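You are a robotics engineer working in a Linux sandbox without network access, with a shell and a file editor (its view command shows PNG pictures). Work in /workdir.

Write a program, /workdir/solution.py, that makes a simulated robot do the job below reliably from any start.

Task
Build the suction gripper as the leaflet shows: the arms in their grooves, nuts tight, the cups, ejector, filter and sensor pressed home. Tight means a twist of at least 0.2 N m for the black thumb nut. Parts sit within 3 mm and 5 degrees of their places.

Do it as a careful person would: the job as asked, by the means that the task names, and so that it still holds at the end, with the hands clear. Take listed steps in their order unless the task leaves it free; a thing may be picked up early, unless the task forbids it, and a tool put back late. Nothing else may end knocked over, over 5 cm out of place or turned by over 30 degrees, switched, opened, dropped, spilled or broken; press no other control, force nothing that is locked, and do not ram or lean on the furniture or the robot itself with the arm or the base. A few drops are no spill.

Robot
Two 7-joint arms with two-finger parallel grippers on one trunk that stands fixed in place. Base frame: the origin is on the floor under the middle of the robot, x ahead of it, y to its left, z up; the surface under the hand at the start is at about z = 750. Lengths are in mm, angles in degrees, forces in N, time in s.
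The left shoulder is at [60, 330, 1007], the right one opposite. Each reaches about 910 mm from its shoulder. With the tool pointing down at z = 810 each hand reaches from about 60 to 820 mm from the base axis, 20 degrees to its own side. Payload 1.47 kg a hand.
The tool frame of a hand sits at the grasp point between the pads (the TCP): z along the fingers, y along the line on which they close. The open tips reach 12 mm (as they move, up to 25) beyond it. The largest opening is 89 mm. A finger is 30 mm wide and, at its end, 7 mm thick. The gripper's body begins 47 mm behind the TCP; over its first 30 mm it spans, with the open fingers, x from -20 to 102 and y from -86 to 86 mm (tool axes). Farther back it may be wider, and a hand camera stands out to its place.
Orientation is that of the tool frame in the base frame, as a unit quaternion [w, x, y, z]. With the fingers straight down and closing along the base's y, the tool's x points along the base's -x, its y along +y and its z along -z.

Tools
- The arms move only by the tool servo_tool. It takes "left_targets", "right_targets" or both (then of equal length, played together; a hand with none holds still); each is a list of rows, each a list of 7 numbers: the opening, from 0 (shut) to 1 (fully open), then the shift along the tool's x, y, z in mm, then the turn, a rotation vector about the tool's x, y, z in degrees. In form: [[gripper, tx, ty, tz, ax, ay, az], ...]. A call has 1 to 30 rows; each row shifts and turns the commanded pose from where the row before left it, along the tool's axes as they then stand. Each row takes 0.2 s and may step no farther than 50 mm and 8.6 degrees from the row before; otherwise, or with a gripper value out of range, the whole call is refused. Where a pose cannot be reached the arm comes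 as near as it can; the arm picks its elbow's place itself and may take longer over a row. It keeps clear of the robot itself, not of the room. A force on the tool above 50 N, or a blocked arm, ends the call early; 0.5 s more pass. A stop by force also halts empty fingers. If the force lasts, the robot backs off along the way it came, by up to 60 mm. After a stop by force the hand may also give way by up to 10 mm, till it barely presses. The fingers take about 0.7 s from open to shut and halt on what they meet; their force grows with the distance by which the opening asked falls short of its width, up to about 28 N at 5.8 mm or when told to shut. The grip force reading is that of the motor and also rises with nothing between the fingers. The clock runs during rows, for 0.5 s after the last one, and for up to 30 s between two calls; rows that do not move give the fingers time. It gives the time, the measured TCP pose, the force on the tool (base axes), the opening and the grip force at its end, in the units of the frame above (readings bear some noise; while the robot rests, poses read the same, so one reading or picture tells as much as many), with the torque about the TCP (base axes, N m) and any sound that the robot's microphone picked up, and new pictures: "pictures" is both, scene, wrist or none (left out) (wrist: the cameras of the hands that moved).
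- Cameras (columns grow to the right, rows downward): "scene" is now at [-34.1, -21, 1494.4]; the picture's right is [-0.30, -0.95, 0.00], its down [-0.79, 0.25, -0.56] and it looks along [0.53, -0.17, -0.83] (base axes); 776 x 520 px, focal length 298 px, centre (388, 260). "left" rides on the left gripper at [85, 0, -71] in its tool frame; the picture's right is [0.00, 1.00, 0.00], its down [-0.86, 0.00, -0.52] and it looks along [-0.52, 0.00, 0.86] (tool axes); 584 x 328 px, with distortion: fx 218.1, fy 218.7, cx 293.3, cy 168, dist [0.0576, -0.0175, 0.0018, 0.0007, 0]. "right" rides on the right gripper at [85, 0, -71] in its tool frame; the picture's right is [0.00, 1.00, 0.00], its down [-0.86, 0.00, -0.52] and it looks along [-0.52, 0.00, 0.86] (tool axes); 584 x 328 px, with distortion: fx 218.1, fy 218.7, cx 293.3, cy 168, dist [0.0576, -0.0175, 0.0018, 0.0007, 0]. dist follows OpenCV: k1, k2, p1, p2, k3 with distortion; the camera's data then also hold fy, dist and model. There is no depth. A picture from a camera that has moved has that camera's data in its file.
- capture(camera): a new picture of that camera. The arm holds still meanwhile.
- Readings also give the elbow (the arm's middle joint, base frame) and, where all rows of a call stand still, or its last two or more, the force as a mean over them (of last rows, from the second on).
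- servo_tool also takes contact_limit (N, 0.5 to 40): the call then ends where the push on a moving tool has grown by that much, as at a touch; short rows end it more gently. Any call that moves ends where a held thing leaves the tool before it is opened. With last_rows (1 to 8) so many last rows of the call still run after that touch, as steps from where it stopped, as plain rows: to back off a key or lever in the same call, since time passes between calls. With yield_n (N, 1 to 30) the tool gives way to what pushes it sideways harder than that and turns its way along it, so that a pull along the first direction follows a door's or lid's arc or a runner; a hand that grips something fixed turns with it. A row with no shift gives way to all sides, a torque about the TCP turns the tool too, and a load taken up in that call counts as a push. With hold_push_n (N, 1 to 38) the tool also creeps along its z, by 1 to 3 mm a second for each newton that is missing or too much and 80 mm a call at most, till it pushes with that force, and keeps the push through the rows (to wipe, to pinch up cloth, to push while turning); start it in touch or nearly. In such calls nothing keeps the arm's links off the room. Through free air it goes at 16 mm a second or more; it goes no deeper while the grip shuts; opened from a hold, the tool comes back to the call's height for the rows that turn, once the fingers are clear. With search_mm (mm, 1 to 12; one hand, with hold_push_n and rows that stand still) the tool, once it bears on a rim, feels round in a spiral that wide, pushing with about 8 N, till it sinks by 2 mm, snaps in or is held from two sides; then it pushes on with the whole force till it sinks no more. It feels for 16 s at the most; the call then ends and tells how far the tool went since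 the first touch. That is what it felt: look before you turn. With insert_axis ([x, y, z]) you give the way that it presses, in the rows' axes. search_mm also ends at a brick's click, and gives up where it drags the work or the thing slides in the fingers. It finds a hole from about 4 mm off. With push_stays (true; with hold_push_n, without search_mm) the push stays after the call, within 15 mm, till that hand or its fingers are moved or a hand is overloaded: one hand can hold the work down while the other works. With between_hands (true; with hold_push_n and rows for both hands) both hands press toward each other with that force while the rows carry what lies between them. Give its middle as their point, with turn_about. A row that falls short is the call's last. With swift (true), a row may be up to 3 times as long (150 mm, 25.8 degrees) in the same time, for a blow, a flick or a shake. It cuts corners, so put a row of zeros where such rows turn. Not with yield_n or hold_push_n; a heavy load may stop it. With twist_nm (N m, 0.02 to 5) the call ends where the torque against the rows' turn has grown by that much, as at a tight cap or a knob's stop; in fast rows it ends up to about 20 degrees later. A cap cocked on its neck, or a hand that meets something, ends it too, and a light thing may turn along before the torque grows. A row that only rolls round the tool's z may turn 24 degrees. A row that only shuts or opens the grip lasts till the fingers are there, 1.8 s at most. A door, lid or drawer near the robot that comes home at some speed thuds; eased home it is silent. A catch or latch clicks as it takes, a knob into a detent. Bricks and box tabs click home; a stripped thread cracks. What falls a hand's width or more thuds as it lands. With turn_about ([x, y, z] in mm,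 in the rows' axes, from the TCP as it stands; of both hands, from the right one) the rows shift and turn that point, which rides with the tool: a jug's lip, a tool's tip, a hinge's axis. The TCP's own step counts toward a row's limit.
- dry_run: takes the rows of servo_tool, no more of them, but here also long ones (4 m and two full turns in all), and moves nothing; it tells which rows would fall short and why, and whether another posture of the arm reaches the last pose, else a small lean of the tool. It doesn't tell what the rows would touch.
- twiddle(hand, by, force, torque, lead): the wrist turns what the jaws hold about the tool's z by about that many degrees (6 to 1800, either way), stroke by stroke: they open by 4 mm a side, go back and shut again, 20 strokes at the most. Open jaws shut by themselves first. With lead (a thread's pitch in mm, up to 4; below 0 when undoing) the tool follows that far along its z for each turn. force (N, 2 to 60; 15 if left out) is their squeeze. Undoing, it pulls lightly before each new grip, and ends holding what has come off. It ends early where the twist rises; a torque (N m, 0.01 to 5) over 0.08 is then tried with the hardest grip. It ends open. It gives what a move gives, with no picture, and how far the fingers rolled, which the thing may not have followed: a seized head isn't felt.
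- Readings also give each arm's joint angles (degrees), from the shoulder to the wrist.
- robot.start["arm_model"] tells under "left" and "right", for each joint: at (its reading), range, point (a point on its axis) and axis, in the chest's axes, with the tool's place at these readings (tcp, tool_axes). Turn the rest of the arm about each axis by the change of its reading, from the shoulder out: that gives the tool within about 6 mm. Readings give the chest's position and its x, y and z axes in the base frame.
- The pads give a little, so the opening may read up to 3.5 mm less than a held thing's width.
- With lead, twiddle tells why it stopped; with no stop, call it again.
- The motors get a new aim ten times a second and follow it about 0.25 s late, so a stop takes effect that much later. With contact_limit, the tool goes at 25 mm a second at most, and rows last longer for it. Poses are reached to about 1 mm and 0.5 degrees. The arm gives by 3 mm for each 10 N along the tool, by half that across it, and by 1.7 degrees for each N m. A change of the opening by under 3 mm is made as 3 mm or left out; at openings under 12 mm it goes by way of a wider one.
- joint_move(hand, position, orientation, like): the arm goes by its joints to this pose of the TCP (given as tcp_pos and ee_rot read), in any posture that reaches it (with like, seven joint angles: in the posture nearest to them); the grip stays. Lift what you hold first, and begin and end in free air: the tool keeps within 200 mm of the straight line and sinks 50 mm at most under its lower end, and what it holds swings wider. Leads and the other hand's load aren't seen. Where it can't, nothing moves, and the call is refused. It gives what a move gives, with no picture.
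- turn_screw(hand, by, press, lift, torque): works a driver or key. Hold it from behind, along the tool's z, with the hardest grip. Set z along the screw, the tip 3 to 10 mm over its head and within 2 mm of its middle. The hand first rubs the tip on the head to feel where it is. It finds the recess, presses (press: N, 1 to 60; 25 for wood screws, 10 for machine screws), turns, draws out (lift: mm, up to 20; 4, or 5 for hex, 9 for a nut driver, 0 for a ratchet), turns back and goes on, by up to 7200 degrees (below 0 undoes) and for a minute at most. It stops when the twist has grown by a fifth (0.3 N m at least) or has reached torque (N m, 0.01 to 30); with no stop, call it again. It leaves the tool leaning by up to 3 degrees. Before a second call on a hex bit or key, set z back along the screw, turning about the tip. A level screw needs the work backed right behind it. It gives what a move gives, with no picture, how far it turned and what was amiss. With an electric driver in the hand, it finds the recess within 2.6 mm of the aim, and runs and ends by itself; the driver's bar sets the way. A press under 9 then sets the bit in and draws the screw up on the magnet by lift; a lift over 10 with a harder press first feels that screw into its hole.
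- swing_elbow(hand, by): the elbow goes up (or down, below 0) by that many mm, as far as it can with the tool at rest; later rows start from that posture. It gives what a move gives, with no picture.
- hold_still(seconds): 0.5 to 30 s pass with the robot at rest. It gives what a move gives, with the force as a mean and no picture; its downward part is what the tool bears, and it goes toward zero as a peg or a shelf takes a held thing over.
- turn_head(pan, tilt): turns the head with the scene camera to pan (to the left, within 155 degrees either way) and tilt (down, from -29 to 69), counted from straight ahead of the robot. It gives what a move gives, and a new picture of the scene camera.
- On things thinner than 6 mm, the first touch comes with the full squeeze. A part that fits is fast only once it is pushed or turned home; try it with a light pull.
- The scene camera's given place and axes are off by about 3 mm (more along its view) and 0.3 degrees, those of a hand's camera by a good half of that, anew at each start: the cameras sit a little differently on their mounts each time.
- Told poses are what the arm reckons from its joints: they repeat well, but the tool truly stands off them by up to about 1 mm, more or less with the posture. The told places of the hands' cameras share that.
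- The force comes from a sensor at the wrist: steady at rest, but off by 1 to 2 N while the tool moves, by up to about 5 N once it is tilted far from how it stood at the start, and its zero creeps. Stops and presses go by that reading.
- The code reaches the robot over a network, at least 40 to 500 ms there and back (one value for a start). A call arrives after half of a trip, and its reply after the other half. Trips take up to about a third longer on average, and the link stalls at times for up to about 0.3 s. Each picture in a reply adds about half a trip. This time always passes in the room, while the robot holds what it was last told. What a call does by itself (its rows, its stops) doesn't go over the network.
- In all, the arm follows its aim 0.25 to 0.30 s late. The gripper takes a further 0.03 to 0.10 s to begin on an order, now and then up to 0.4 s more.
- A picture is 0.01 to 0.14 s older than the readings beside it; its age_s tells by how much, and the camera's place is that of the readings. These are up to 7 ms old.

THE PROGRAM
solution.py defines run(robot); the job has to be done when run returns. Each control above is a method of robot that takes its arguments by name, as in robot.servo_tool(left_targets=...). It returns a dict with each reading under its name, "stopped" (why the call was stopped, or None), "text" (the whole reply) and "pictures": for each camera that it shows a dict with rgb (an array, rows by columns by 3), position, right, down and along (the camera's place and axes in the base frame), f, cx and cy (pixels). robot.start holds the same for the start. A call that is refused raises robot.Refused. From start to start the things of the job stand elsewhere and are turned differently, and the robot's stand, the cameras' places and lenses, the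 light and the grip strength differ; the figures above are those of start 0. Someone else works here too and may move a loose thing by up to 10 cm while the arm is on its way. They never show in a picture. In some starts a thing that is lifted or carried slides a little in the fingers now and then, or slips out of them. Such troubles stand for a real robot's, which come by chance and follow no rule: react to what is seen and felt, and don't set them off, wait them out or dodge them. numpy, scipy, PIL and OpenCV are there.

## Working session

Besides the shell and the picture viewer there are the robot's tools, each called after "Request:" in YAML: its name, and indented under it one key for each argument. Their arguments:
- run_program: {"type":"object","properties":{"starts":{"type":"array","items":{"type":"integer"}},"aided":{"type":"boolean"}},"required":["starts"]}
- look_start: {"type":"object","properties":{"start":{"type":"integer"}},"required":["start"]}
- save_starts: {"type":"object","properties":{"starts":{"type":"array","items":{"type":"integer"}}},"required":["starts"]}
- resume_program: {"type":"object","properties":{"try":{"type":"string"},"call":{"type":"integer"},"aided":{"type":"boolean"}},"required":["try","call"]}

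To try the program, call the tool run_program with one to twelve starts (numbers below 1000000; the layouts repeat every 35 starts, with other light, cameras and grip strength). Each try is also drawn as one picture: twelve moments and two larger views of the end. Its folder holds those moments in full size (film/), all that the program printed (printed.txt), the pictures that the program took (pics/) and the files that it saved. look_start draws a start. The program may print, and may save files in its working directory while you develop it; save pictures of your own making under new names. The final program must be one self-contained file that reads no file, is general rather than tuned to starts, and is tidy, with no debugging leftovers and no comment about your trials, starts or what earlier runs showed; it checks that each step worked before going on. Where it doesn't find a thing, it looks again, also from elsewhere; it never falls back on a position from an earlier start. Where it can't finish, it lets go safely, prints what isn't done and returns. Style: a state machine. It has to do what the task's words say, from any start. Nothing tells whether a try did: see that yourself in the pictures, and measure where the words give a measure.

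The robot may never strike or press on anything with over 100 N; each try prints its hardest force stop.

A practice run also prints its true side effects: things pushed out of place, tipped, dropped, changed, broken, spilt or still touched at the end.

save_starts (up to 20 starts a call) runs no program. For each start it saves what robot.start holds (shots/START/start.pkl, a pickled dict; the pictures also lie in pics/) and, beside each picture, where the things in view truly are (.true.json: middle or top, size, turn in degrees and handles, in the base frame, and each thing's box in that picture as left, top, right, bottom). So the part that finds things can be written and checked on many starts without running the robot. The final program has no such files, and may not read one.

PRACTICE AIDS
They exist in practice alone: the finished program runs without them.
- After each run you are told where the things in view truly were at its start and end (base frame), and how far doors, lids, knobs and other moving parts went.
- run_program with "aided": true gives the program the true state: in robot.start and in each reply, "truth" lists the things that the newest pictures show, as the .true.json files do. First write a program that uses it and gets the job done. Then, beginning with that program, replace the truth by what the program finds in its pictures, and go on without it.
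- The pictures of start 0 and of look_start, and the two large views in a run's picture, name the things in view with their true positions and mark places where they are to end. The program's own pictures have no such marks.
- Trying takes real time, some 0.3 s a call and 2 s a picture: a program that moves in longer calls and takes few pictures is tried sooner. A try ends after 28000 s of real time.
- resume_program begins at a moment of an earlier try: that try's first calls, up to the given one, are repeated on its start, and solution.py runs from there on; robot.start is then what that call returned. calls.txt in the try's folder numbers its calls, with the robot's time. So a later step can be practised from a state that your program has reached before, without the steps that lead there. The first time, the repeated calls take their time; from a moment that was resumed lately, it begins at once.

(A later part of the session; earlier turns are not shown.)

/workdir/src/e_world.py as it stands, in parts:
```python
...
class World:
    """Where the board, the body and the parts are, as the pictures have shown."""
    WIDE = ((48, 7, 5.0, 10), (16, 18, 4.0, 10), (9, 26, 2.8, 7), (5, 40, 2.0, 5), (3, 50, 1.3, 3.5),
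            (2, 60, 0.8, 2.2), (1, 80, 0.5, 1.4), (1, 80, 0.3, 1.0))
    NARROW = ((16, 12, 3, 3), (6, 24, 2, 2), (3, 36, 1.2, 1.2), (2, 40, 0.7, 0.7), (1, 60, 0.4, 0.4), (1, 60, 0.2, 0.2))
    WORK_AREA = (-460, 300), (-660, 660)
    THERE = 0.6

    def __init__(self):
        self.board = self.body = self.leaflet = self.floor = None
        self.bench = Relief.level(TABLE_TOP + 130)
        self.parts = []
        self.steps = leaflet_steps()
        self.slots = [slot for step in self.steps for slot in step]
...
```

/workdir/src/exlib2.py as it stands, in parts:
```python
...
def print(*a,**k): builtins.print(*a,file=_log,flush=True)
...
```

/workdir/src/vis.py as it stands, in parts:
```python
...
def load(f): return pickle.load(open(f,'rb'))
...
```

```bash
cd /workdir && cat tmp/off.py tmp/surv.py tmp/close.py tmp/gt.py tmp/rec.py tmp/build.py; cat src/exlib2.py
```

```text
# offline helpers: exec(open('tmp/off.py').read())
import sys,pickle,glob,time,os
sys.path.insert(0,'/workdir/tmp');import build
exec(compile(build.source(build.ALL),'/workdir/tmp/all.py','exec'));open('/workdir/tmp/all.py','w').write(build.source(build.ALL))
np.set_printoptions(precision=2,suppress=True,linewidth=180)
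BODIES=pickle.load(open('/workdir/tmp/bodies.pkl','rb'));TRUTH0=pickle.load(open('/workdir/tmp/truth0.pkl','rb'))
NAMES='OTHER TABLE BOARD SILVER STEEL BRASS BLACK PLATE BLOCK BLUE ORANGE RED GREEN WHITE YELLOW FINGER PAPER CLOTH HOLE GREY'.split()
KIND_OF={'long silver arm':LONG_ARM,'short black arm':SHORT_ARM,'black thumb nut':NUT,'blue bellows cup':BLUE_CUP,'orange flat cup':ORANGE_CUP,'red ejector':EJECTOR,'white filter':FILTER,'green vacuum sensor':SENSOR}
class FakeHand:
    def __init__(s,side): s.side=side;s.camera=CAMERA_MOUNT;s.width=88.8;s.tint=np.zeros(3)
def load_shots(f):
    H={h:FakeHand(h) for h in SHOULDER};out=[]
    for s in pickle.load(open(f,'rb')):
        h=H[s['side']];h.width=s['width'];v=View(h,s['picture']);v.tag=s['tag'];v.truth=s['truth'];out.append(v)
    return int(f.split('start')[1].split('/')[0].split('_')[0]),H,out
def tile(ims,cols):
    H=max(i.shape[0] for i in ims);W=max(i.shape[1] for i in ims)
    ims=[cv2.copyMakeBorder(i,0,H-i.shape[0],0,W-i.shape[1],cv2.BORDER_CONSTANT) for i in ims]
    while len(ims)%cols: ims.append(np.zeros_like(ims[0]))
    return np.vstack([np.hstack(ims[i:i+cols]) for i in range(0,len(ims),cols)])
def overlay(v,things,zoom=1,around=None,col=(0,0,255)):
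    im=cv2.resize(np.ascontiguousarray(v.rgb[...,::-1]),None,fx=zoom,fy=zoom,interpolation=cv2.INTER_CUBIC);P=Patch(v,things)
    for s,p in things:
        pts,_=s.edges(p.inverse()(v.camera.pos));uv,d=v.project(p(pts));ok=v.frames(uv)&(d>5)
        ok&=cv2.dilate(np.minimum(P.depth,1e4),np.ones((2,2)))[np.clip(uv[:,1].round().astype(int),0,327),np.clip(uv[:,0].round().astype(int),0,583)]>d-2
        for a in uv[ok]: cv2.circle(im,tuple(np.round(((a+.5)*zoom-.5)*4).astype(int)),2,col,-1,cv2.LINE_AA,2)
    if around is not None:
        uv,_=v.project(around);lo=np.clip(uv.min(0),0,v.size-2).astype(int)*zoom;hi=np.clip(uv.max(0),2,v.size).astype(int)*zoom;im=im[lo[1]:hi[1],lo[0]:hi[0]]
    return im
def load_world(f,which='gt'):
    s,H,V=load_shots(f);d=pickle.load(open(f.replace('shots',which),'rb'));W=World()
    W.board,W.body,W.leaflet=Pose(*d['board']),Pose(*d['body']),Pose(*d['leaflet'])
    for h in H: H[h].camera=Pose(*d['cams'][h])
    W.parts=[Part(KINDS[k],Pose(r,p)) for k,r,p in d['parts']]
    W.lay_out()
    for v in V: v.balance(W.things())
    return s,H,V,W
exec(open('tmp/off.py').read())
DEBUG=len(sys.argv)>2 and sys.argv[2]=='v'
def truth_of(s,V):
    T={}
    for v in V[::-1]:
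        for t in v.truth:
            if t['name'] in KIND_OF and not any(k[0]==t['name'] and norm(vec(*k[1])-t['centre'])<12 for k in T): T[t['name'],tuple(t['centre'])]=t
    return list(T.values())
def compare(W,T,tag=''):
    out=[];used=set();E=[]
    for t in T:
        k=KIND_OF[t['name']];c=[p for p in W.parts if p.kind is k];p=min(c,key=lambda p:norm(p.middle-t['centre']),default=None)
        if p is None or norm(p.middle-t['centre'])>25: out.append('MISSED %s %s'%(k.name,t['centre']));continue
        used.add(p);e=p.middle-t['centre'];tilt=angle(p.pose.axis,Z);dy=0
        if k.is_arm: dy=(bearing(p.pose.rot[:,0])-t['yaw'])%180-90
        elif 20<t['tilt']<160: dy=(bearing(p.pose.axis)-t['yaw']+45)%90-45
        E.append(np.r_[e,tilt-t['tilt']])
        if norm(e)>3 or abs(tilt-t['tilt'])>7 or k.is_arm and abs(dy)>2: out.append('%s err %s tilt %.0f/%d dyaw %.0f'%(k.name,e,tilt,t['tilt'],dy))
    out+=['FALSE %s %s'%(p.kind.name,p.middle) for p in W.parts if p not in used]
    print(tag,'rms',np.sqrt(np.mean(np.square(E),0)),'mean',np.mean(E,0));[print('     ',o) for o in out]
if __name__=='__main__':
  for f in sorted(glob.glob(sys.argv[1])):
    s,H,V=load_shots(f);B=vec(*BODIES[s%35],758);S=[v for v in V if v.tag=='s'];W=World();t0=time.time()
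    ok=W.find_board([S[0]]);b0=W.board;ok2=W.map_bench(S);t1=time.time()
    L=[t for v in V for t in v.truth if 'leaf' in t['name']]
    print(s,s%35,ok,ok2,b0.pos-B,'board',W.board.pos-B,'%.2f'%turn_of(W.board.rot)[2],'body',W.body.pos-B,'%.2f'%turn_of(W.body.rot)[2],'leaf',(W.leaflet@LEAFLET_LEAN.inverse())(vec(95,0,133))-L[0]['centre'] if L else None)
    W.detect(S);compare(W,truth_of(s,V),'   %.1f %.1f s'%(t1-t0,time.time()-t1))
    pickle.dump(dict(board=(W.board.rot,W.board.pos),body=(W.body.rot,W.body.pos),leaflet=(W.leaflet.rot,W.leaflet.pos),cams={h:(x.camera.rot,x.camera.pos) for h,x in H.items()},parts=[(KINDS.index(p.kind),p.pose.rot,p.pose.pos) for p in W.parts]),open(f.replace('shots','found'),'wb'))
exec(open('tmp/off.py').read())
for f in sorted(glob.glob(sys.argv[1])):
    s,H,V,W=load_world(f,'found');S=[v for v in V if v.tag=='s'];off=W.board.pos-vec(*BODIES[s%35],758)
    for v in V:
        if not v.tag.startswith('close'): continue
        name,c=v.tag[6:].split(' [');c=vec(*eval('['+c));t=min([t for t in v.truth if t['name']==name],key=lambda t:norm(c-t['centre']))
        p=min(W.parts,key=lambda p:norm(p.middle-c));p0=p.pose;out=[]
        for old in (0,1):
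            p.pose=p0;p.views=W.best_views(S,p.middle,4) if old else [];t0=time.time();ok=W.refresh(p,v)
            q=quality_of(W.witnesses(p.kind,p.pose,2,[v],p),p.pose)
            out.append('%d q%.1f %s %4.0f %4.0f %.1fs'%(ok,q,p.middle-t['centre']-off,angle(p.pose.axis,Z),guess_of(p.kind,p.pose)[3],time.time()-t0))
        print(s,'%-11s'%p.kind.name,'%3d %4d'%(t['tilt'],t['yaw']),' | '.join(out))
# truth-anchored poses of the parts for recorded shots -> gt.pkl next to them
exec(open('tmp/surv.py').read().split("if __name__")[0])
def true_pose(W,V,t):
    k=KIND_OF[t['name']];c=np.array(t['centre'])
    if k.is_arm: g=[(*c,t['yaw']+90,p,r) for a in np.arange(0,360,10) for p,r in [(t['tilt']*np.sin(np.radians(a)),t['tilt']*np.cos(np.radians(a)))] if abs(p)<16]
    else: g=[(*c,a,t['tilt'],0) for a in range(0,360,4)]
    g=np.array(g,float);P=tumbled(k,g);vs=W.best_views(V,c,5)
    around=P(k.solid.hull(3)).reshape(-1,3)
    sc=sum(Witness(v,W.things(),k.solid,around,3000).judge(P)[0] for v in vs)
    return Part(k,P[int(np.argmax(sc))],vs)
for f in sorted(glob.glob(sys.argv[1])):
    s,H,V=load_shots(f);S=[v for v in V if v.tag=='s'];W=World();W.map_bench(S)
    for v in V: v.balance(W.things())
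    B=vec(*BODIES[s%35],758)
    print(s,'board',W.board.pos-B,'body',W.body.pos-B,[np.r_[(CAMERA_MOUNT.inverse()@h.camera).pos,turn_of((CAMERA_MOUNT.inverse()@h.camera).rot)] for h in H.values()])
    parts=[true_pose(W,V,t) for t in truth_of(s,V)]
    pickle.dump(dict(board=(W.board.rot,W.board.pos),body=(W.body.rot,W.body.pos),leaflet=(W.leaflet.rot,W.leaflet.pos),cams={h:(x.camera.rot,x.camera.pos) for h,x in H.items()},parts=[(KINDS.index(p.kind),p.pose.rot,p.pose.pos) for p in parts]),open(f.replace('shots','gt'),'wb'))

import pickle,os
def viewpoint(side,eye,target):
    along=unit(target-eye);right=unit(across(Y,along));rolls=np.arange(0,360,15.)
    cams=Pose(np.stack([right,np.cross(along,right),along],-1)@spin(2,rolls),eye)
    tools=cams@CAMERA_MOUNT.inverse()
    q,st,c=best_posture(side,tools)
    c=c+2*np.sin(np.radians(rolls))**2+np.where(angle(tools.axis,-Z)>62,np.inf,0)
    i=c.argmin();return tools[i],q[i],c[i]
def run(robot):
    s=int(os.getcwd().split('start')[-1].split('_')[0]);T=pickle.load(open('/workdir/tmp/truth0.pkl','rb'))[s%35]
    B=np.r_[pickle.load(open('/workdir/tmp/bodies.pkl','rb'))[s%35],758]
    log=open('log.txt','w');link=Link(robot);H={h:Hand(link,h) for h in SHOULDER};shots=[]
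    def swing(h,T,q):
        t=link.reply['time_s']
        try: h.swing(T,q)
        except Mishap as e: print(h.side,T.pos,e,file=log,flush=True);return False
        print(h.side,T.pos.round(),(h.pose.pos-T.pos).round(1),(h.joints-q).round(),q.round(),round(link.reply['time_s']-t,1),file=log,flush=True);return True
    def park(h):
        sg=1 if h.side=='left' else -1
        T=Pose(spin(2,180+sg*40)@DOWN,(300,sg*560,1080))[None];q,_,c=best_posture(h.side,T);swing(h,T[0],q[0])
    def snap(h,tag):
        r=robot.capture(camera=h.side);shots.append(dict(tag=tag,side=h.side,picture=r['pictures'][h.side],truth=r.get('truth'),width=h.width,pose=(np.array(h.pose.rot),np.array(h.pose.pos))))
        pickle.dump(shots,open('shots.pkl','wb'))
    def shot(h,eye,target,tag):
        T,q,c=viewpoint(h.side,eye,target)
        if np.isfinite(c) and swing(h,T,q): snap(h,tag)
        else: print('no shot',tag,file=log)
    rng=np.random.default_rng(s)
    parts=[t for t in T if 'shirt' not in t['name'] and 'body' not in t['name']]
    odd=[t for t in parts if t['tilt']>12 and t['name'][:3] not in('red','whi','gre')]
    rest=[t for t in parts if not any(t is o for o in odd)]
    close=(odd+[rest[i] for i in rng.permutation(len(rest))])[:7]
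    park(H['right'])
    for side,sg in(('left',1),('right',-1)):
        h=H[side];m=vec(1,sg,1);N=vec(640,-70,758)
        shot(h,N+m*(-150,170,340),N+m*(-60,190,0),'s')
        shot(h,B+m*(-290,150,290),B+m*(-220,170,0),'s')
        shot(h,B+m*(-90,390,280),B+m*(-50,340,0),'s')
        shot(h,B+m*(120,300,290),B+m*(50,250,0),'s')
        shot(h,B+m*(90,50,300),B+m*(20,50,0),'s')
        for t in close:
            p=np.array(t['centre'])
            if (p[1]>0)!=(sg>0): continue
            g=grid(np.arange(0,360,30),[-30,-20,0,20,30]);R=spin(2,g[:,0])@spin(1,-g[:,1])@DOWN
            P=Pose(R,p+95*Z-R[...,2]*20);q,st,c=best_posture(side,P,90);c=c+abs(g[:,1])/10+rng.random(len(c))*2
            cam=P(vec(110,0,-67));c[cam[:,0]-B[0]>165+0.6*(cam[:,2]-758)]=np.inf
            cam=P(np.array([[0,87,-70],[0,-87,-70],[110,0,-67.],[0,60,12],[0,-60,12]]));c[((cam[...,1]-B[1]<-410)&(cam[...,2]<895)).any(1)]=np.inf
            if (np.abs(p[:2]-B[:2])<[130,200]).all(): P=P.shifted(25*Z)
            i=c.argmin()
            if not np.isfinite(c[i]): continue
            up=P[i].shifted(70*Z)
            if swing(h,up,posture(side,up[None],ARM_STYLES[st[i]])[0][0]):
                try: h.go(P[i],stride=45);snap(h,'close '+t['name']+' %s'%t['centre']);h.go(up,stride=45)
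                except Mishap as e: print(e,file=log)
        if sg>0: park(h)
    print('done',link.reply['time_s'],file=log,flush=True)
import sys,os,pickle
import numpy as np
def source(pieces):
    s=''.join(open(f'/workdir/src/{f}.py').read() for f in pieces)
    return s.replace('#COLOURS\n',open('/workdir/src/colours.txt').read())
ALL=[f[:-3] for f in sorted(os.listdir('/workdir/src')) if f[1]=='_' and f.endswith('.py') and f[0]<'z']
if __name__=='__main__':
    open('/workdir/solution.py','w').write(source(ALL+sys.argv[1:]).rstrip()+'\n')
import time, pickle, os, sys
exec(open('/workdir/tmp/a_geom_old.py').read())
_g={};exec(open('/workdir/src/exlib.py').read(),_g)
best_ik,down,R_quat,quat_R,view=[_g[k] for k in 'best_ik down R_quat quat_R view'.split()]
_log=open('log.txt','w');import builtins
def print(*a,**k): builtins.print(*a,file=_log,flush=True)
np.set_printoptions(precision=2, suppress=True, linewidth=160)
class H:
    def __init__(s,robot,h):
        s.r=robot;s.h=h;s.read(robot.start);s.aim=s.pose;s.g=min(1,s.w/88.8)
    def read(s,r):
        s.last=r;h=s.h;s.pose=Pose(quat_R(r[h+'_ee_rot']),r[h+'_tcp_pos']);s.w=r[h+'_grip_width'];s.F=np.array(r[h+'_force']);s.M=np.array(r[h+'_moment'])
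    def call(s,name,verbose=False,**k):
        t=time.time();t0=s.last['time_s'];r=getattr(s.r,name)(**k);s.read(r)
        txt=[l for l in r['text'].split('\n') if not any(l.startswith(p) for p in('left','right','time_s','chest','head','truth'))]
        print(name[:5],s.h[0],'T%.1f/%.1f'%(r['time_s']-t0,time.time()-t),'p',s.pose.pos,'d',s.pose.pos-s.aim.pos,turn_of(s.pose.rot@s.aim.rot.T),'F',s.F,'w',s.w,'gf',r[s.h+'_grip_force'],' | '.join(txt).replace('the force on the tool changed by as much as was asked; the commanded pose now lies on the row\'s line, as far along as the tool got','TOUCH')[:420],flush=True)
        return r
    def go(s,p=None,R=None,g=None,step=45,ang=8,still=0,**k):
        if g is not None: s.g=g
        T=Pose(s.aim.rot if R is None else R,s.aim.pos if p is None else p);w=turn_of(s.aim.rot.T@T.rot)
        n=int(max(1,np.ceil(norm(T.pos-s.aim.pos)/step),np.ceil(norm(w)/ang)));rows=[];R=s.aim.rot
        for i in range(n):
            rows.append([float(s.g),*map(float,R.T@(T.pos-s.aim.pos)/n),*map(float,w/n)]);R=R@turn(w/n)
        rows+=[[float(s.g),0,0,0,0,0,0]]*still
        s.aim=T
        while rows:
            r=s.call('servo_tool',**{s.h+'_targets':rows[:30]},**k);rows=rows[30:]
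            if r['stopped'] or 'hold_push_n' in k: s.aim=s.pose;break
        return r
    def by(s,d,**k): return s.go(s.aim.pos+d,**k)
    def jm(s,p,R):
        q=best_ik(s.h,R,np.array(p,float));old=s.aim;s.aim=Pose(R,p)
        try: return s.call('joint_move',hand=s.h,position=list(map(float,p)),orientation=R_quat(R),**({} if q is None else dict(like=list(map(float,q)))))
        except s.r.Refused as e: print('refused',e);s.aim=old
    def snap(s,tag,names=(),cam=None):
        cam=cam or s.h;r=s.r.capture(camera=cam);d=dict(r['pictures'][cam]);d['cam']=cam;d['truth']=r.get('truth');d['pose_'+s.h]=(s.pose.rot,s.pose.pos,s.w)
        pickle.dump(d,open(tag+'.pkl','wb'))
        for t in d['truth'] or []:
            if any(n in t['name'] for n in names) and norm(np.array(t['centre'])-s.pose.pos)<90: print('   ',tag,t['name'],t['centre'],t['yaw'],t['tilt'],t['foot_top_z'])
        return d
def layout():
    s=int(os.getcwd().split('start')[-1].split('_')[0]);return s,pickle.load(open('/workdir/tmp/truth0.pkl','rb'))[s%35]
```

```bash
cd /workdir && sed -i 's/WORK_AREA = (-460, 300), (-660, 660)/WORK_AREA = (-420, 270), (-540, 540)/' src/e_world.py && (python tmp/surv.py 'runs/011_start*/shots.pkl'; python tmp/close.py 'runs/011_start*/shots.pkl')
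```

```text
350 0 True True [0. 0. 0.] board [1.32 0.28 0.62] 0.02 body [1.13 0.71 0.6 ] 0.08 leaf [3.11 3.33 0.68]
   2.3 12.0 s rms [1.19 0.63 1.16 0.47] mean [1.11 0.45 1.   0.13]
      long arm err [0.48 0.86 1.53] tilt 90/90 dyaw -5
361 11 True True [ 0. 18.  0.] board [-0.78 -0.19  0.33] -0.02 body [-0.79 -0.06  0.06] 0.02 leaf [ 0.99 -0.41  0.04]
   2.4 10.2 s rms [0.82 0.51 0.71 1.  ] mean [-0.65 -0.24  0.39  0.12]
363 13 True True [ 0. -4.  0.] board [0.45 0.41 0.16] 0.13 body [ 0.31  0.13 -0.05] 0.17 leaf [1.05 0.75 0.1 ]
   2.3 12.8 s rms [0.76 0.62 0.9  1.78] mean [ 0.35  0.31  0.5  -0.35]
366 16 True True [ 4. -2.  0.] board [ 1.84 -0.14 -0.08] -0.02 body [ 1.67 -0.11 -0.28] 0.02 leaf [2.1  1.2  0.25]
   2.7 11.5 s rms [1.54 0.47 0.45 0.62] mean [ 1.5  -0.35  0.17 -0.08]
373 23 True True [0. 4. 0.] board [1.19 0.28 0.62] -0.16 body [1.06 0.31 0.52] -0.10 leaf [ 1.   -3.76  0.53]
   2.8 13.0 s rms [1.08 0.7  0.83 1.03] mean [ 0.92  0.07  0.78 -0.11]
      short arm err [ 1.41 -0.65  1.  ] tilt 2/5 dyaw -3
382 32 True True [0. 2. 0.] board [ 0.01  0.72 -0.09] 0.01 body [-0.08  0.52 -0.06] 0.05 leaf None
   2.9 12.3 s rms [0.45 0.74 0.65 0.83] mean [-0.11  0.61  0.13  0.06]
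350 thumb nut     0 -130 1 q2.5 [-1.08 -0.67  0.72]    0    0 0.1s | 1 q2.6 [-0.57  0.14  0.86]    1 -178 0.2s
350 long arm     90   93 1 q2.6 [0.08 0.8  0.79]   88   -2 0.5s | 1 q2.5 [-0.11  0.8   1.  ]   89   -2 1.1s
350 orange cup    0  -90 1 q3.0 [-0.13 -0.29  0.35]    0    0 0.1s | 1 q3.0 [ 0.03 -0.16  0.37]    0 -177 0.3s
350 blue cup      0   45 1 q2.9 [-0.1   0.57 -0.03]    0    0 0.1s | 1 q3.0 [-0.05  0.16 -0.03]    0    0 0.6s
350 orange cup    0  -60 1 q3.1 [-0.28 -0.49  0.29]    0    0 0.1s | 1 q3.0 [-0.28 -0.39  0.33]    0  173 0.4s
350 sensor       90   55 1 q2.9 [ 0.56  0.57 -0.14]   89  146 0.1s | 1 q2.8 [ 0.3   0.31 -0.16]   90  146 0.3s
350 filter       90  124 1 q2.6 [ 0.24  0.33 -0.66]   90 -146 0.2s | 1 q2.6 [-0.02  0.33 -0.01]   89 -147 0.4s
361 long arm     48  -87 1 q1.9 [ 0.35 -0.37  0.34]   48    3 0.4s | 1 q2.1 [-0.16 -0.39  0.35]   48    4 1.0s
361 thumb nut    90    5 1 q2.2 [0.74 0.06 0.3 ]   90 -178 0.1s | 1 q2.2 [0.74 0.16 0.88]   90 -173 0.2s
361 long arm      0   11 1 q2.5 [-0.35  0.35  0.52]    0  101 0.5s | 1 q2.6 [-0.19  0.35  0.52]    0  101 0.9s
361 ejector      90  -83 1 q2.8 [ 0.41 -0.12 -0.17]   90  -84 0.1s | 1 q2.8 [ 0.04  0.31 -0.17]   90  -83 0.2s
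361 orange cup    0   21 1 q2.9 [ 0.63 -0.21  0.31]    0    0 0.1s | 1 q2.9 [ 0.08 -0.08  0.31]    0    0 0.2s
361 sensor       90   38 1 q2.2 [-1.61 -1.34  0.05]   90 -149 0.1s | 1 q2.6 [-0.83 -0.83 -0.57]   90 -143 0.3s
361 blue cup      0  -19 1 q2.7 [ 0.02  0.02 -0.15]    0    0 0.1s | 1 q2.7 [-0.29  0.13 -0.81]    0    0 0.4s
363 short arm    54   87 1 q2.4 [-1.84 -1.14 -0.66]   58   -3 0.4s | 1 q2.3 [-0.71 -0.61  0.19]   55   -3 0.8s
363 long arm      0  -90 1 q2.2 [-0.48  0.07  1.68]    2   -0 0.3s | 1 q2.1 [-0.35  0.07  0.92]    1   -0 0.9s
363 orange cup   69   95 1 q2.9 [ 0.5  -0.1   0.37]   69   -0 0.1s | 1 q2.9 [ 0.69 -0.1   0.38]   69    0 0.3s
363 filter       90  -32 1 q2.5 [-0.97 -0.53 -0.06]   90   55 0.1s | 1 q2.6 [-0.79 -0.47  0.21]   89   58 0.3s
363 blue cup      0 -164 1 q2.8 [-0.08  0.43 -0.07]    0    0 0.1s | 1 q2.8 [ 0.44  0.35 -0.07]    0    0 0.3s
363 blue cup      0   82 1 q3.0 [ 0.73  0.17 -0.07]    0    0 0.1s | 1 q3.0 [ 0.4   0.43 -0.56]    1  178 0.4s
363 blue cup      0 -142 1 q3.0 [ 0.06 -0.28  0.19]    2 -163 0.1s | 1 q3.0 [ 0.13  0.1  -0.56]    0    0 0.4s
366 thumb nut    90   95 1 q2.1 [-1.77  0.17  0.3 ]   90 -171 0.1s | 1 q2.2 [-1.21  0.42 -0.58]   90 -175 0.2s
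366 thumb nut     0  -60 1 q2.7 [-0.82  0.08  0.72]    0    0 0.1s | 1 q2.7 [-0.82  0.04  0.68]    1    5 0.2s
366 long arm      0  -90 1 q2.5 [-0.5  -0.07  1.08]    1    0 0.2s | 1 q2.5 [-0.44  0.08  0.79]    0    0 0.7s
366 ejector      90  104 1 q2.8 [-0.31  0.27  0.31]   89  104 0.1s | 1 q2.8 [0.19 0.02 0.56]   90  104 0.2s
366 sensor       90   30 1 q2.2 [-0.33 -0.26  0.  ]   90 -149 0.1s | 1 q2.2 [-0.36 -0.35  0.01]   90 -149 0.2s
366 blue cup      0   23 1 q3.1 [-0.2   0.05  0.07]    1  -85 0.1s | 1 q3.1 [-0.49  0.06 -0.4 ]    0  -91 0.3s
373 short arm     5  111 1 q2.0 [-1.75  1.5   2.55]    0   19 0.4s | 1 q1.8 [-0.74  1.25  1.91]    0   20 0.9s
373 long arm      0  -90 1 q2.1 [-0.94  0.29  0.41]    2    0 0.4s | 1 q1.9 [-0.22  0.28  0.17]    0   -0 0.9s
373 long arm      0  -75 1 q1.8 [-1.18  0.69  0.39]    0   15 0.3s | 1 q1.8 [-0.22  0.35  0.04]    0   15 0.9s
373 blue cup     85   86 1 q3.0 [-0.66 -0.81  0.45]   84   -3 0.1s | 1 q2.8 [ 0.09 -0.86  0.42]   85   -1 0.4s
373 blue cup    180 -143 1 q3.0 [-1.04 -0.41 -0.  ]  180  100 0.1s | 1 q3.0 [-1.06 -0.9   0.73]  180   13 0.2s
373 filter       90   81 1 q2.0 [-1.44 -0.81 -0.46]   91  -98 0.1s | 1 q1.8 [-1.08 -0.44 -0.16]   89  -98 0.3s
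373 blue cup      0 -104 1 q3.0 [ 0.08 -0.64  0.11]    0    0 0.1s | 1 q3.0 [-0.44 -0.38  0.11]    0    0 0.4s
382 short arm    90   95 1 q2.6 [ 0.23 -0.82 -0.16]   90    4 0.3s | 1 q2.6 [ 0.23 -0.82  0.31]   90    4 0.7s
382 long arm      0  -84 1 q2.6 [-0.31 -0.13  0.86]    0    6 0.3s | 1 q2.6 [-0.36 -0.27  0.69]    0    6 0.8s
382 filter       90   43 1 q1.5 [-1.71 -0.18  0.22]   88 -133 0.1s | 1 q1.6 [-1.04 -0.18  0.11]   87 -138 0.3s
382 blue cup      0  -58 1 q3.1 [ 0.1  -0.28 -0.26]    1 -177 0.1s | 1 q3.1 [ 0.02 -0.18 -0.62]    0    0 0.4s
382 sensor      180 -109 1 q2.5 [ 0.43 -0.33  0.43]  180   87 0.1s | 1 q2.4 [ 0.56 -0.18  0.05]  180  130 0.3s
382 orange cup    0  155 1 q3.0 [ 0.44 -1.03  0.41]    2 -175 0.1s | 1 q2.9 [ 0.44 -0.28  0.29]    1 -175 0.2s
382 ejector      90  178 1 q2.8 [-0.3  -0.44 -0.08]   90  -92 0.1s | 1 q2.8 [-0.56 -0.28 -0.08]   90  -91 0.3s
```

View /workdir/start0/pics/000_scene.png

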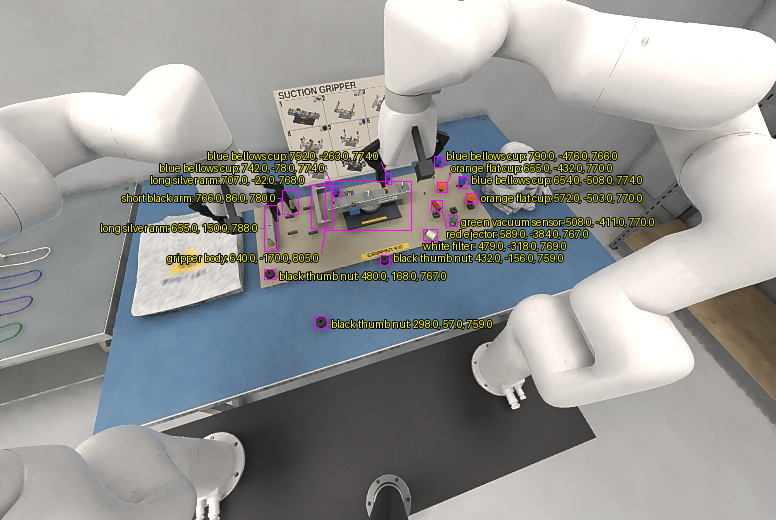

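```bash
cd /workdir
python - <<'E'
import pickle,numpy as np
T=pickle.load(open('tmp/truth0.pkl','rb'));B=pickle.load(open('tmp/bodies.pkl','rb'))
ab={'long silver arm':'L','short black arm':'S','black thumb nut':'N','blue bellows cup':'B','orange flat cup':'O','red ejector':'E','white filter':'F','green vacuum sensor':'G'}
print(T[0][0])
for s in range(35):
    o=[]
    for t in sorted(T[s],key=lambda t:ab.get(t['name'],'z')):
        if t['name'] in ab:
            k=ab[t['name']];c=t['centre']
            if k in 'LS': o.append('%s%d,%d,%d/%d/%d'%(k,c[0],c[1],c[2]-750,t['yaw']+90,t['tilt']))
            else: o.append('%s%d,%d%s'%(k,c[0],c[1],'' if (t['tilt']<8 and k not in 'EFG') or (k in 'EFG' and 80<t['tilt']<100) else '/%d'%t['tilt']))
    print(s,[int(b) for b in B[s]],' '.join(o))
E
```

```text
{'name': 'long silver arm', 'centre': [655.0, 150.0, 788.0], 'size': [20.0, 180.0, 45.0], 'yaw': -90.0, 'tilt': 0, 'foot_top_z': [766.0, 811.0], 'box': [430, 167, 481, 243]}
0 [640, -170] B742,-78 B752,-263 B654,-508 B790,-476 E589,-384 F479,-318 G508,-411 L655,150,38/0/0 L707,-22,18/183/90 N298,57 N480,168 N432,-156 O572,-503 O655,-432 S766,86,30/196/0
1 [640, -120] B769,-157 B696,-305 B717,-479 B654,-366 E578,-311 F423,-264 G502,-256 L717,237,30/3/0 L655,76,38/0/0 N464,27 N487,-37 N530,-187 O577,-505/67 O790,-469 S655,138,38/0/0
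2 [640, -170] B760,-334 B591,-347 B749,-512 B584,-421 E751,-389 F495,-378 G519,-305 L620,176,33/-28/27 L630,8,37/169/4 N491,-107 N432,-217 N484,-6 O692,-468 O599,-522 S655,88,38/0/0
3 [640, -20] B750,79 B763,-239 B661,-383 B605,-312 E543,-32 F431,-71 G511,-74 L655,300,38/0/0 L563,191,36/-17/4 N432,100 N364,1 N353,102 O774,-407 O739,-341 S561,260,35/-7/4
4 [640, -120] B750,-77 B797,-299 B790,-500 B584,-367 E607,-288 F498,-97 G528,-245 L655,200,38/0/0 L547,57,33/-16/26 N458,209 N432,-9 N520,-51 O644,-502/68 O658,-425 S642,151,38/12/0
5 [640, -70] B538,-135 B753,18 B750,-430 B823,-357/180 E536,43 F485,-61 G486,-248 L642,274,37/-11/16 L655,126,38/0/0 N462,1 N429,96 N517,261 O569,-330 O654,-349 S655,188,38/0/0
6 [690, -170] B839,-136 B796,-233 B692,-531 B832,-552 E642,-333 F462,-196 G432,-389 L728,154,38/-1/0 L705,26,38/0/0 N424,-87 N502,75 N559,-165 O629,-420 O739,-427 S705,88,38/0/0
7 [640, -70] B757,35 B748,-224 B751,-436 B617,-328 E590,-277 F460,-401 G529,-117 L669,299,30/2/0 L711,131,38/189/0 N457,77 N452,-45 N433,250/90 O680,-383 O801,-356 S666,241,35/191/5
8 [640, -120] B792,-222 B816,-130/156 B567,-395 B646,-477 E752,-309 F499,-266 G493,-362 L655,200,38/0/0 L655,76,38/0/0 N537,142 N478,-60 N477,107 O740,-429 O625,-362 S655,138,38/0/0
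9 [640, -120] B542,-252 B756,-67 B661,-399 B641,-480 E805,-107 F495,-509 G429,-454/180 L625,156,38/208/0 L751,72,30/91/0 N484,25 N503,74 N478,-184 O569,-385 O575,-467 S651,263,22/180/0
10 [640, -70] B763,-253 B624,-254 B789,-350 B667,-425 E551,-128 F394,-377 G474,-221 L723,297,30/6/0 L789,-120,22/91/0 N526,71 N455,-72 N533,193 O582,-342 O655,-332 S693,224,32/23/32
11 [640, -120] B781,-145 B540,-208 B605,-365 B604,-463 E759,-220 F484,-417 G477,-344 L635,273,23/3/48 L767,3,30/101/0 N433,32/90 N428,-148 N428,-60 O689,-377 O779,-465 S620,136,38/10/0
12 [640, -20] B784,-126 B739,-60 B775,-408 B821,-340/180 E579,-194 F479,-421 G505,-180 L655,300,38/0/0 L655,176,38/0/0 N310,75 N484,38 N435,298/90 O673,-260 O597,-385 S691,228,38/-2/0
13 [640, -70] B745,-27 B705,-253 B708,-340 B764,-318 E598,-297 F474,-146 G534,-289 L655,250,38/0/0 L655,126,38/0/0 N531,75 N386,191 N473,123 O782,-382/69 O602,-412 S662,150,29/177/54
14 [640, -120] B794,-330 B589,-312 B720,-444 B581,-457 E736,-329 F361,-416 G511,-433 L724,229,30/159/0 L730,83,30/89/0 N499,-23 N434,19/90 N517,-151 O614,-388 O766,-506 S635,147,38/185/0
15 [640, -120] B741,-285 B787,-182 B680,-413 B825,-430/180 E766,-334 F386,-156 G529,-361 L626,228,35/-14/3 L761,-32,30/-87/0 N491,103 N430,97 N528,-22 O620,-363 O626,-479 S672,116,37/52/8
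16 [640, -120] B637,-298 B540,-13 B682,-546/180 B625,-481 E801,-316 F342,-369 G411,-225 L655,200,38/0/0 L785,-31,22/89/0 N480,208 N536,152 N434,64/90 O557,-408 O786,-404 S655,138,38/0/0
17 [640, -120] B793,-23 B610,-346 B564,-488 B689,-474 E733,-226 F475,-109 G428,-207 L655,200,38/0/0 L541,16,30/-90/0 N291,40 N367,-139 N478,2 O660,-395 O775,-507 S733,155,34/-6/6
18 [640, -120] B546,-236 B791,-193 B762,-393 B597,-469 E747,-267 F321,-334 G501,-236 L653,237,34/16/13 L757,-69,30/266/0 N380,-170 N498,198 N521,-112 O783,-511 O675,-405 S749,137,33/158/6
19 [640, 30] B754,-183 B817,-74/155 B557,-320 B758,-355 E655,-152 F336,-126 G458,-320 L632,395,30/-13/0 L655,226,38/0/0 N473,287 N435,181 N453,120 O787,-264 O673,-215 S674,320,30/165/0
20 [690, -120] B807,-229 B746,-333 B787,-482 B815,-425 E595,-186 F568,-415 G450,-281 L769,248,30/2/0 L705,76,38/0/0 N557,-117 N396,32 N423,-132 O811,-367 O666,-375 S705,138,38/0/0
21 [640, -70] B795,-173 B655,-270 B827,-372/180 B755,-462 E587,-242 F454,-186 G463,-116 L616,279,34/166/3 L723,119,37/194/8 N487,109 N489,-58 N429,69 O786,-312/67 O577,-367 S655,188,38/0/0
22 [640, -170] B798,-313 B760,-234 B690,-482 B599,-445 E548,-177 F538,-534 G486,-375 L655,150,38/0/0 L655,26,38/0/0 N485,-159 N528,47 N380,-122 O759,-558 O632,-519 S655,88,38/0/0
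23 [640, -70] B594,-294 B792,-116/85 B826,-415/180 B604,-374 E552,-33 F470,-155 G425,-247 L639,289,30/15/0 L655,126,38/0/0 N418,65 N552,179 N467,172 O685,-325 O790,-347 S652,205,36/201/5
24 [640, -120] B739,-20 B803,-346 B790,-490 B596,-485 E739,-270 F381,-364 G469,-442 L686,233,30/-10/0 L655,76,38/0/0 N458,178 N333,-1 N464,-137 O653,-471 O584,-359 S740,130,34/-11/6
25 [640, -20] B631,-192 B762,-96 B789,-314 B673,-299 E855,-252 F515,-37 G524,-387 L633,319,33/-28/26 L655,176,38/0/0 N485,162 N389,-16 N417,111 O731,-290 O601,-314 S620,233,38/4/0
26 [640, -70] B664,-291 B790,-13 B696,-424 B634,-405 E656,-239 F521,-121 G441,-225 L655,250,38/0/0 L655,126,38/0/0 N478,112 N505,235 N493,42 O584,-310 O773,-460 S655,188,38/0/0
27 [640, -120] B814,-326 B754,-162 B595,-361 B708,-460 E736,-260 F460,-319 G553,-416 L655,200,38/0/0 L655,76,38/0/0 N531,182 N428,-76 N429,155 O695,-357 O759,-470 S671,178,30/184/49
28 [640, -20] B787,-219 B575,-236 B727,-372 B674,-362 E732,-73 F490,-39 G536,-175 L630,342,33/173/28 L762,152,30/84/0 N438,87 N431,-5 N518,223 O738,-283 O598,-294 S598,285,38/2/9
29 [690, -70] B850,-99 B867,-154/149 B611,-424 B684,-376 E760,-279 F519,-255 G371,-169 L717,286,30/174/0 L705,126,38/0/0 N592,260 N457,-90 N529,-80 O654,-308 O842,-322 S705,188,38/0/0
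30 [640, -70] B703,-238 B604,-244 B820,-384/180 B660,-439 E643,-288 F337,-361 G519,-449 L656,322,24/-4/41 L536,75,30/92/0 N430,42 N379,-57 N528,-197 O602,-434 O640,-342 S675,171,36/-51/14
31 [640, -120] B798,-292 B602,-323 B790,-500 B594,-415 E575,-280 F485,-180 G521,-238 L591,274,22/180/48 L743,-202,30/87/0 N461,161 N523,-116 N465,83 O744,-377 O666,-425 S700,118,38/-81/0
32 [640, -120] B798,-351 B783,-145 B576,-475 B648,-474 E726,-169 F416,-260 G458,-511/180 L671,238,30/10/0 L729,48,30/6/0 N495,-6 N457,128 N491,-58 O650,-399 O771,-507 S674,88,18/185/90
33 [640, -70] B816,-105/156 B789,-267 B748,-327 B602,-369 E546,-147 F505,-172 G506,-426 L663,269,36/-10/3 L645,72,18/184/90 N430,108 N525,-62 N365,146 O657,-431 O694,-340 S655,188,38/0/0
34 [640, -120] B667,-304 B790,-244 B699,-462 B644,-367 E584,-330 F338,-464 G480,-371 L625,202,38/173/0 L546,77,30/88/0 N486,-24 N440,73/55 N432,-251 O754,-374 O584,-425 S721,94,18/219/90
```

```bash
cd /workdir && head -40 runs/011_start350/log.txt; grep -h "heard\|search" runs/0{07,08,09,10}_start*/log.txt runs/0{07,08,09}_start*/printed.txt 2>/dev/null | cut -c1-620 | head -24
```

```text
right [ 300. -560. 1080.] [ 0.  -0.3  0.4] [ 1.  0. -1. -0. -0.  0.  0.] [-44. -28.  -0. 125.  -0.  83.  -4.] 3.5
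left [482. 106. 988.] [ 0.   0.2 -0.1] [-0.  0.  0.  0. -0. -0. -0.] [ 34. -16.   0. 143. -65.  29.  85.] 5.3
left [339. -13. 938.] [0.5 0.  0.2] [-3.  0.  3. -0.  0. -0. -0.] [ 67.  -9.   0. 141. -60.  50. 108.] 2.5
left [533. 184. 935.] [-0.3 -0.3 -0. ] [ 1. -0. -1.  0. -1. -0.  0.] [ 19.  -7.   0. 140. -50.  22.  95.] 2.7
left [701. 113. 956.] [ 0.  -0.4  0.1] [-0.  0.  0.  0. -0. -0.  0.] [18. 27. -0. 89.  3. 45. 20.] 3.4
left [ 672. -111.  964.] [-0.  -0.4 -0.2] [-1. -0.  2.  0. -2. -0.  1.] [37. 48. -0. 53. -4. 61. 24.] 1.9
left [480. 168. 952.] [0.2 0.7 0.2] [ 1. -0. -1.  0. -0. -0.  0.] [ 21.  -3.   0. 123.   0.  60.  21.] 2.7
left [ 300.  560. 1080.] [-0.8  0.  -0.6] [ 1. -0. -1.  0. -0. -0. -0.] [-44. -28.   0. 125.  -0.  83.  -4.] 2.1
right [ 487. -228.  988.] [-0.7  0.1 -0.3] [-2. -0.  2.  0.  0. -0. -0.] [ 24. -22.  -0. 148. -61.  39. 101.] 3.0
right [ 383. -362.  951.] [-0.3  0.  -0. ] [ 1. -0. -1.  0. -1. -0.  0.] [ -23.  -24.   -0.  145.   28.   68. -143.] 5.9
right [ 530. -533.  933.] [-0.1  0.3 -0.1] [-3. -0.  3.  0.  1. -0. -0.] [-24.  -4.  -0. 139.  58.  18. -58.] 2.7
right [ 701. -453.  956.] [-0.3 -0.2 -0.3] [ 0.  0. -0. -0.  0.  0.  0.] [-14.  25.   0.  91.  16.  50. -19.] 2.1
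right [ 671. -220.  964.] [-0.3  0.2 -0.1] [ 0. -0. -0.  0. -0. -0.  1.] [ 11.  17.   0. 102.  -5.  44.  14.] 1.7
right [704. -28. 977.] [ 0.2  0.  -0.3] [-1.  0.  1. -0. -1.  0.  0.] [ 22.  37.   0.  68.  14.  59. -44.] 2.4
right [ 655. -432.  955.] [-0.7 -1.3 -0.5] [-0.  0. -0. -0.  0.  0. -0.] [-10.  27.   0.  83.  -0.  70. -10.] 1.6
right [ 745. -263.  983.] [-0.4 -0.7 -0.7] [-2.  0.  2. -0. -1.  1.  1.] [ 6. 28.  0. 83. -3. 49.  8.] 1.3
right [ 572. -503.  955.] [0.  0.  0.3] [ 3. -0. -4.  0.  1. -1. -1.] [-19.  14.   0. 101.  -0.  65. -19.] 1.4
right [ 508. -411.  955.] [-0.1  0.7  0. ] [-5.  0.  5. -0.  0.  0.  0.] [-10.  -2.  -0. 121.  -0.  61. -40.] 1.5
right [ 479. -318.  954.] [-0.6  0.4 -0.2] [-0. -0.  1. -0. -0.  0.  0.] [  2.  -9.  -0. 129.  -0.  60. -58.] 1.3
done 65.9
servo r T6.7/16.4 p [541.9 -61.9 828.6] d [ 2.4  1.4 11. ] [ 0.34 -0.46  0.  ] F [-3.7 -2.1 17.6] w 29.0 gf 28.2 heard: snap
servo r T7.0/17.0 p [543.7 -61.3 832.3] d [ 2.5  0.4 13.5] [ 0.23 -0.57 -0.  ] F [-3.7 -4.2 20.7] w 29.2 gf 28.4 heard: snap
servo r T6.9/21.1 p [540.9  93.1 832.3] d [ 1.15  1.09 11.7 ] [ 0.48 -0.54 -0.1 ] F [-2.1 -4.1 16.3] w 29.2 gf 27.9 heard: snap
servo r T6.6/21.6 p [546.3 -61.2 833.1] d [ 4.2  0.7 13.4] [ 0.23 -0.8  -0.12] F [-2.7 -3.3 20. ] w 29.3 gf 28.4 heard: snap
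servo r T6.6/18.2 p [545.3  94.1 833.2] d [ 4.05  1.39 11.5 ] [ 0.23 -0.69 -0.11] F [-1.6 -4.2 16. ] w 29.6 gf 28.1 heard: snap
servo r T6.5/15.9 p [543.8 -60.  832.5] d [ 2.7  1.3 12.3] [ 0.23 -0.69  0.  ] F [-2.4 -5.1 18.8] w 29.3 gf 27.9 heard: snap
servo_tool right T3.4/7.2 p [590.  -68.7 896.5] d [ 0.1  0.5 -3.2] [ 0.   -0.11 -0.11] F [-8.  -2.7 18.2] M [-0.11  0.15 -0.02] w 34.8 gf 27.3  heard: snap
servo_tool right T1.8/4.0 p [ 589.1 -129.9  931.7] d [ -0.9 -59.9   0.2] [-0.23  0.23 -0.23] F [-0.1 -0.4  0.3] M [ 0.02 -0.03  0.01] w 28.8 gf 0.0 stopped in row 5 (right hand): the held thing left the tool; the commanded pose is now the measured one heard: thud | stopped in row 5 (right hand): the held thing left the tool; the commanded pose is now the measured one
  depth search [ 0.6  0.6 -5.6]
    filtersearch white filter [614.0, -14.0, 853.0] 177.0 1 [831.0, 874.0]
servo_tool right T7.4/21.4 p [614.5 -13.3 862.9] d [-0.1  0.1 17.1] [ 0.11 -0.11  0.  ] F [0.1 0.1 0.9] M [-0.03 -0.07  0.  ] w 22.1 gf 28.2 stopped in row 30 (right hand): the force on the tool changed by as much as was asked; the commanded pose now lies on the row's line, as far along as the tool got heard: snap | stopped in row 30 (right hand): the force on the tool changed by as much as was asked; the commanded pose now lies on the row's line, as far along as the tool got
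  depth search [ -90.1 -122.   -45.5]
    sensorsearch green vacuum sensor [555.0, -248.0, 795.0] -180.0 12 [775.0, 815.0]
  depth search [-0.95 -0.6  -5.6 ]
    filtersearch white filter [613.0, -14.0, 852.0] 174.0 3 [830.0, 874.0]
servo_tool right T6.9/20.2 p [598.1 -13.9 864.6] d [ 2.5  0.7 16.5] [ 0.28 -1.24  0.21] F [-5.6 -5.2 31.2] M [-0.23 -0.24 -0.14] w 21.6 gf 27.7  heard: snap
servo_tool right T6.9/19.7 p [ 623.9 -125.6  865.6] d [ 0.4  0.6 12.9] [-0.62 -0.51 -0.32] F [-5.5 -5.4 22.7] M [-0.2   0.05 -0.13] w 24.0 gf 28.0  heard: snap
servo_tool right T6.7/16.7 p [591.5 -70.4 897.3] d [ 1.  -0.2 15.4] [ 0.12 -0.46 -0.11] F [-6.7 -4.9 21.2] M [-0.08  0.15 -0.01] w 34.7 gf 28.1  heard: snap
  depth search [-1.66 -1.1  -6.17]
    cup2search orange flat cup [689.0, -69.0, 876.0] -49.0 8 [861.0, 892.0]
```

```bash
cd /workdir && grep -n "search_mm" tmp/ex*.py | cut -c1-260; grep -h -i "felt\|feel\|sank\|spiral" runs/0*_start*/printed.txt runs/0*_start*/log.txt 2>/dev/null | cut -c1-700 | head -12; grep -h -i "twid" runs/007*/printed.txt | cut -c1-600 | head -5
```

```text
tmp/ex4.py:13:            L.go(still=3,hold_push_n=10,search_mm=5,verbose=True);print('height',L.pose.pos[2]-z0);L.snap(f'srch{off[0]}_{off[1]}',['arm'])
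tmp/ex4.py:20:    L.go(still=3,hold_push_n=8,search_mm=4,verbose=True);print('nut bottom',L.pose.pos[2]-33-758);L.snap('nuton2',['nut'])
tmp/ex5.py:5:    if L.pose.pos[2]-z0>5: L.go(still=3,hold_push_n=10,search_mm=5)
tmp/ex5.py:15:    if L.pose.pos[2]-33-758>90: L.go(still=3,hold_push_n=8,search_mm=4)
tmp/ex6.py:5:    if L.pose.pos[2]-z0>5: L.go(still=3,hold_push_n=10,search_mm=5)
tmp/ex6.py:10:    if L.pose.pos[2]-33-758>88: L.go(still=3,hold_push_n=8,search_mm=4,verbose=True);print('nut bottom',L.pose.pos[2]-33-758)
tmp/ex6.py:18:    if h.pose.pos[2]-zero[2]>-1.2: h.go(still=3,hold_push_n=8,search_mm=3,verbose=True,insert_axis=list(map(float,R.T@-Z)));st('search')
tmp/ex6.py:62:                if h.pose.pos[2]-T.pos[2]>-5: h.go(still=3,hold_push_n=8,search_mm=4,verbose=True,insert_axis=list(map(float,T.rot.T@-Z)));print('  depth',h.pose.pos-T.pos)
servo_tool left T5.4/12.0 p [640.6  42.  856.2] d [ -1.5   0.3 -27.1] [-0.23  0.   -0.11] F [-0.9  0.   0.2] M [ 0.04 -0.06  0.  ] w 19.9 gf 27.7 stopped in row 4 (left hand): it sank and bears again, or is held from two sides; the commanded pose is now the measured one the left tool went since the first touch: [-1.3, 0.2, -27.0] | stopped in row 4 (left hand): it sank and bears again, or is held from two sides; the commanded pose is now the measured one
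servo_tool left T5.3/13.5 p [639.5  41.9 856.3] d [  2.5   1.  -27. ] [0.34 0.23 0.  ] F [-0.1  0.2 -0.2] M [ 0.01 -0.06  0.01] w 19.9 gf 27.7 stopped in row 4 (left hand): it sank and bears again, or is held from two sides; the commanded pose is now the measured one the left tool went since the first touch: [1.7, 0.4, -26.9] | stopped in row 4 (left hand): it sank and bears again, or is held from two sides; the commanded pose is now the measured one
servo_tool left T8.7/26.3 p [640.3  42.2 856.3] d [ -0.8   4.  -26.9] [-0.23 -0.    0.11] F [-0.2 -0.3 -0.2] M [ 0.   -0.03  0.01] w 19.9 gf 28.3 stopped in row 4 (left hand): it sank and bears again, or is held from two sides; the commanded pose is now the measured one the left tool went since the first touch: [-0.3, 3.7, -27.0] | stopped in row 4 (left hand): it sank and bears again, or is held from two sides; the commanded pose is now the measured one
servo_tool left T6.7/25.1 p [639.6  42.5 877.2] d [-0.5  0.1 -0.1] [-0.46 -1.15  0.11] F [-0.1 -0.1 -0.2] M [ 0.01 -0.12  0.03] w 25.5 gf 27.8 stopped in row 4 (left hand): it sank and bears again, or is held from two sides; the commanded pose is now the measured one the left tool went since the first touch: [-0.4, 0.1, -0.1] | stopped in row 4 (left hand): it sank and bears again, or is held from two sides; the commanded pose is now the measured one
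servo_tool right T8.8/26.4 p [614.6 -13.4 867.8] d [ 0.7  0.  -4.8] [-0.23  0.8  -0.12] F [ 0.5 -0.9  0.5] M [-0.02  0.    0.01] w 22.1 gf 27.9 stopped in row 4 (right hand): it sank and bears again, or is held from two sides; the commanded pose is now the measured one the right tool went since the first touch: [0.5, 0.1, -2.3] | stopped in row 4 (right hand): it sank and bears again, or is held from two sides; the commanded pose is now the measured one
servo_tool left T8.0/24.7 p [636.3  42.7 872.4] d [ 0.3  3.8 -6.9] [-0.23 -0.23  0.  ] F [ 0.5 -0.7  0.1] M [0.   0.   0.01] w 25.9 gf 27.2 stopped in row 4 (left hand): it sank and bears again, or is held from two sides; the commanded pose is now the measured one the left tool went since the first touch: [-0.2, 4.0, -6.9] | stopped in row 4 (left hand): it sank and bears again, or is held from two sides; the commanded pose is now the measured one
servo_tool left T3.7/11.9 p [640.1 -70.8 856.6] d [ -0.2  -0.9 -13.7] [ 0.11  0.23 -0.12] F [-0.2 -0.2  0.1] M [-0.03  0.01  0.01] w 20.0 gf 28.0 stopped in row 4 (left hand): it sank and bears again, or is held from two sides; the commanded pose is now the measured one the left tool went since the first touch: [0.1, -0.7, -14.0] | stopped in row 4 (left hand): it sank and bears again, or is held from two sides; the commanded pose is now the measured one
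servo_tool left T3.3/10.7 p [638.5 -70.8 874.5] d [-1.4 -0.1 -6.3] [ 0.11  0.11 -0.11] F [ 0.8 -0.9  0.5] M [0.03 0.05 0.01] w 25.5 gf 28.0 stopped in row 4 (left hand): it sank and bears again, or is held from two sides; the commanded pose is now the measured one the left tool went since the first touch: [-1.3, 0.0, -6.2] | stopped in row 4 (left hand): it sank and bears again, or is held from two sides; the commanded pose is now the measured one
servo_tool right T10.5/41.7 p [682.  -71.1 901.5] d [-1.8 -1.2 -7. ] [ 0.11 -0.7   0.94] F [ 0.  -0.1  0.3] M [ 0.02 -0.01 -0.01] w 34.7 gf 16.2 stopped in row 4 (right hand): it sank and bears again, or is held from two sides; the commanded pose is now the measured one the right tool went since the first touch: [-1.5, -1.4, -6.9] | stopped in row 4 (right hand): it sank and bears again, or is held from two sides; the commanded pose is now the measured one
twiddle left T65.0/144.1 p [639.9  42.8 874.9] d [ 0.3  0.3 -2.3] [ -2.33   1.8  179.52] F [ 0.1  0.1 -0.4] M [-0.02  0.01  0.  ] w 38.8 gf 0.1  fingers rolled: 1080.0 | strokes: 7
twiddle left T62.4/147.3 p [640.7  43.4 872.2] d [ 0.8  0.6 -2.7] [  0.07   0.08 -20.16] F [-0.1 -0.2 -0.4] M [ 0.02 -0.01  0.01] w 38.8 gf 0.0  fingers rolled: 920.0 | strokes: 6
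twiddle left T26.7/56.1 p [640.2  42.6 871.5] d [-0.5 -0.8 -0.7] [ 0.21  0.75 46.38] F [ 0.  -0.3 -0.5] M [0.03 0.   0.01] w 38.8 gf 0.0 the twist at the wrist rose to the torque asked for fingers rolled: 145.0 | strokes: 3 | stopped: the twist at the wrist rose to the torque asked for
```

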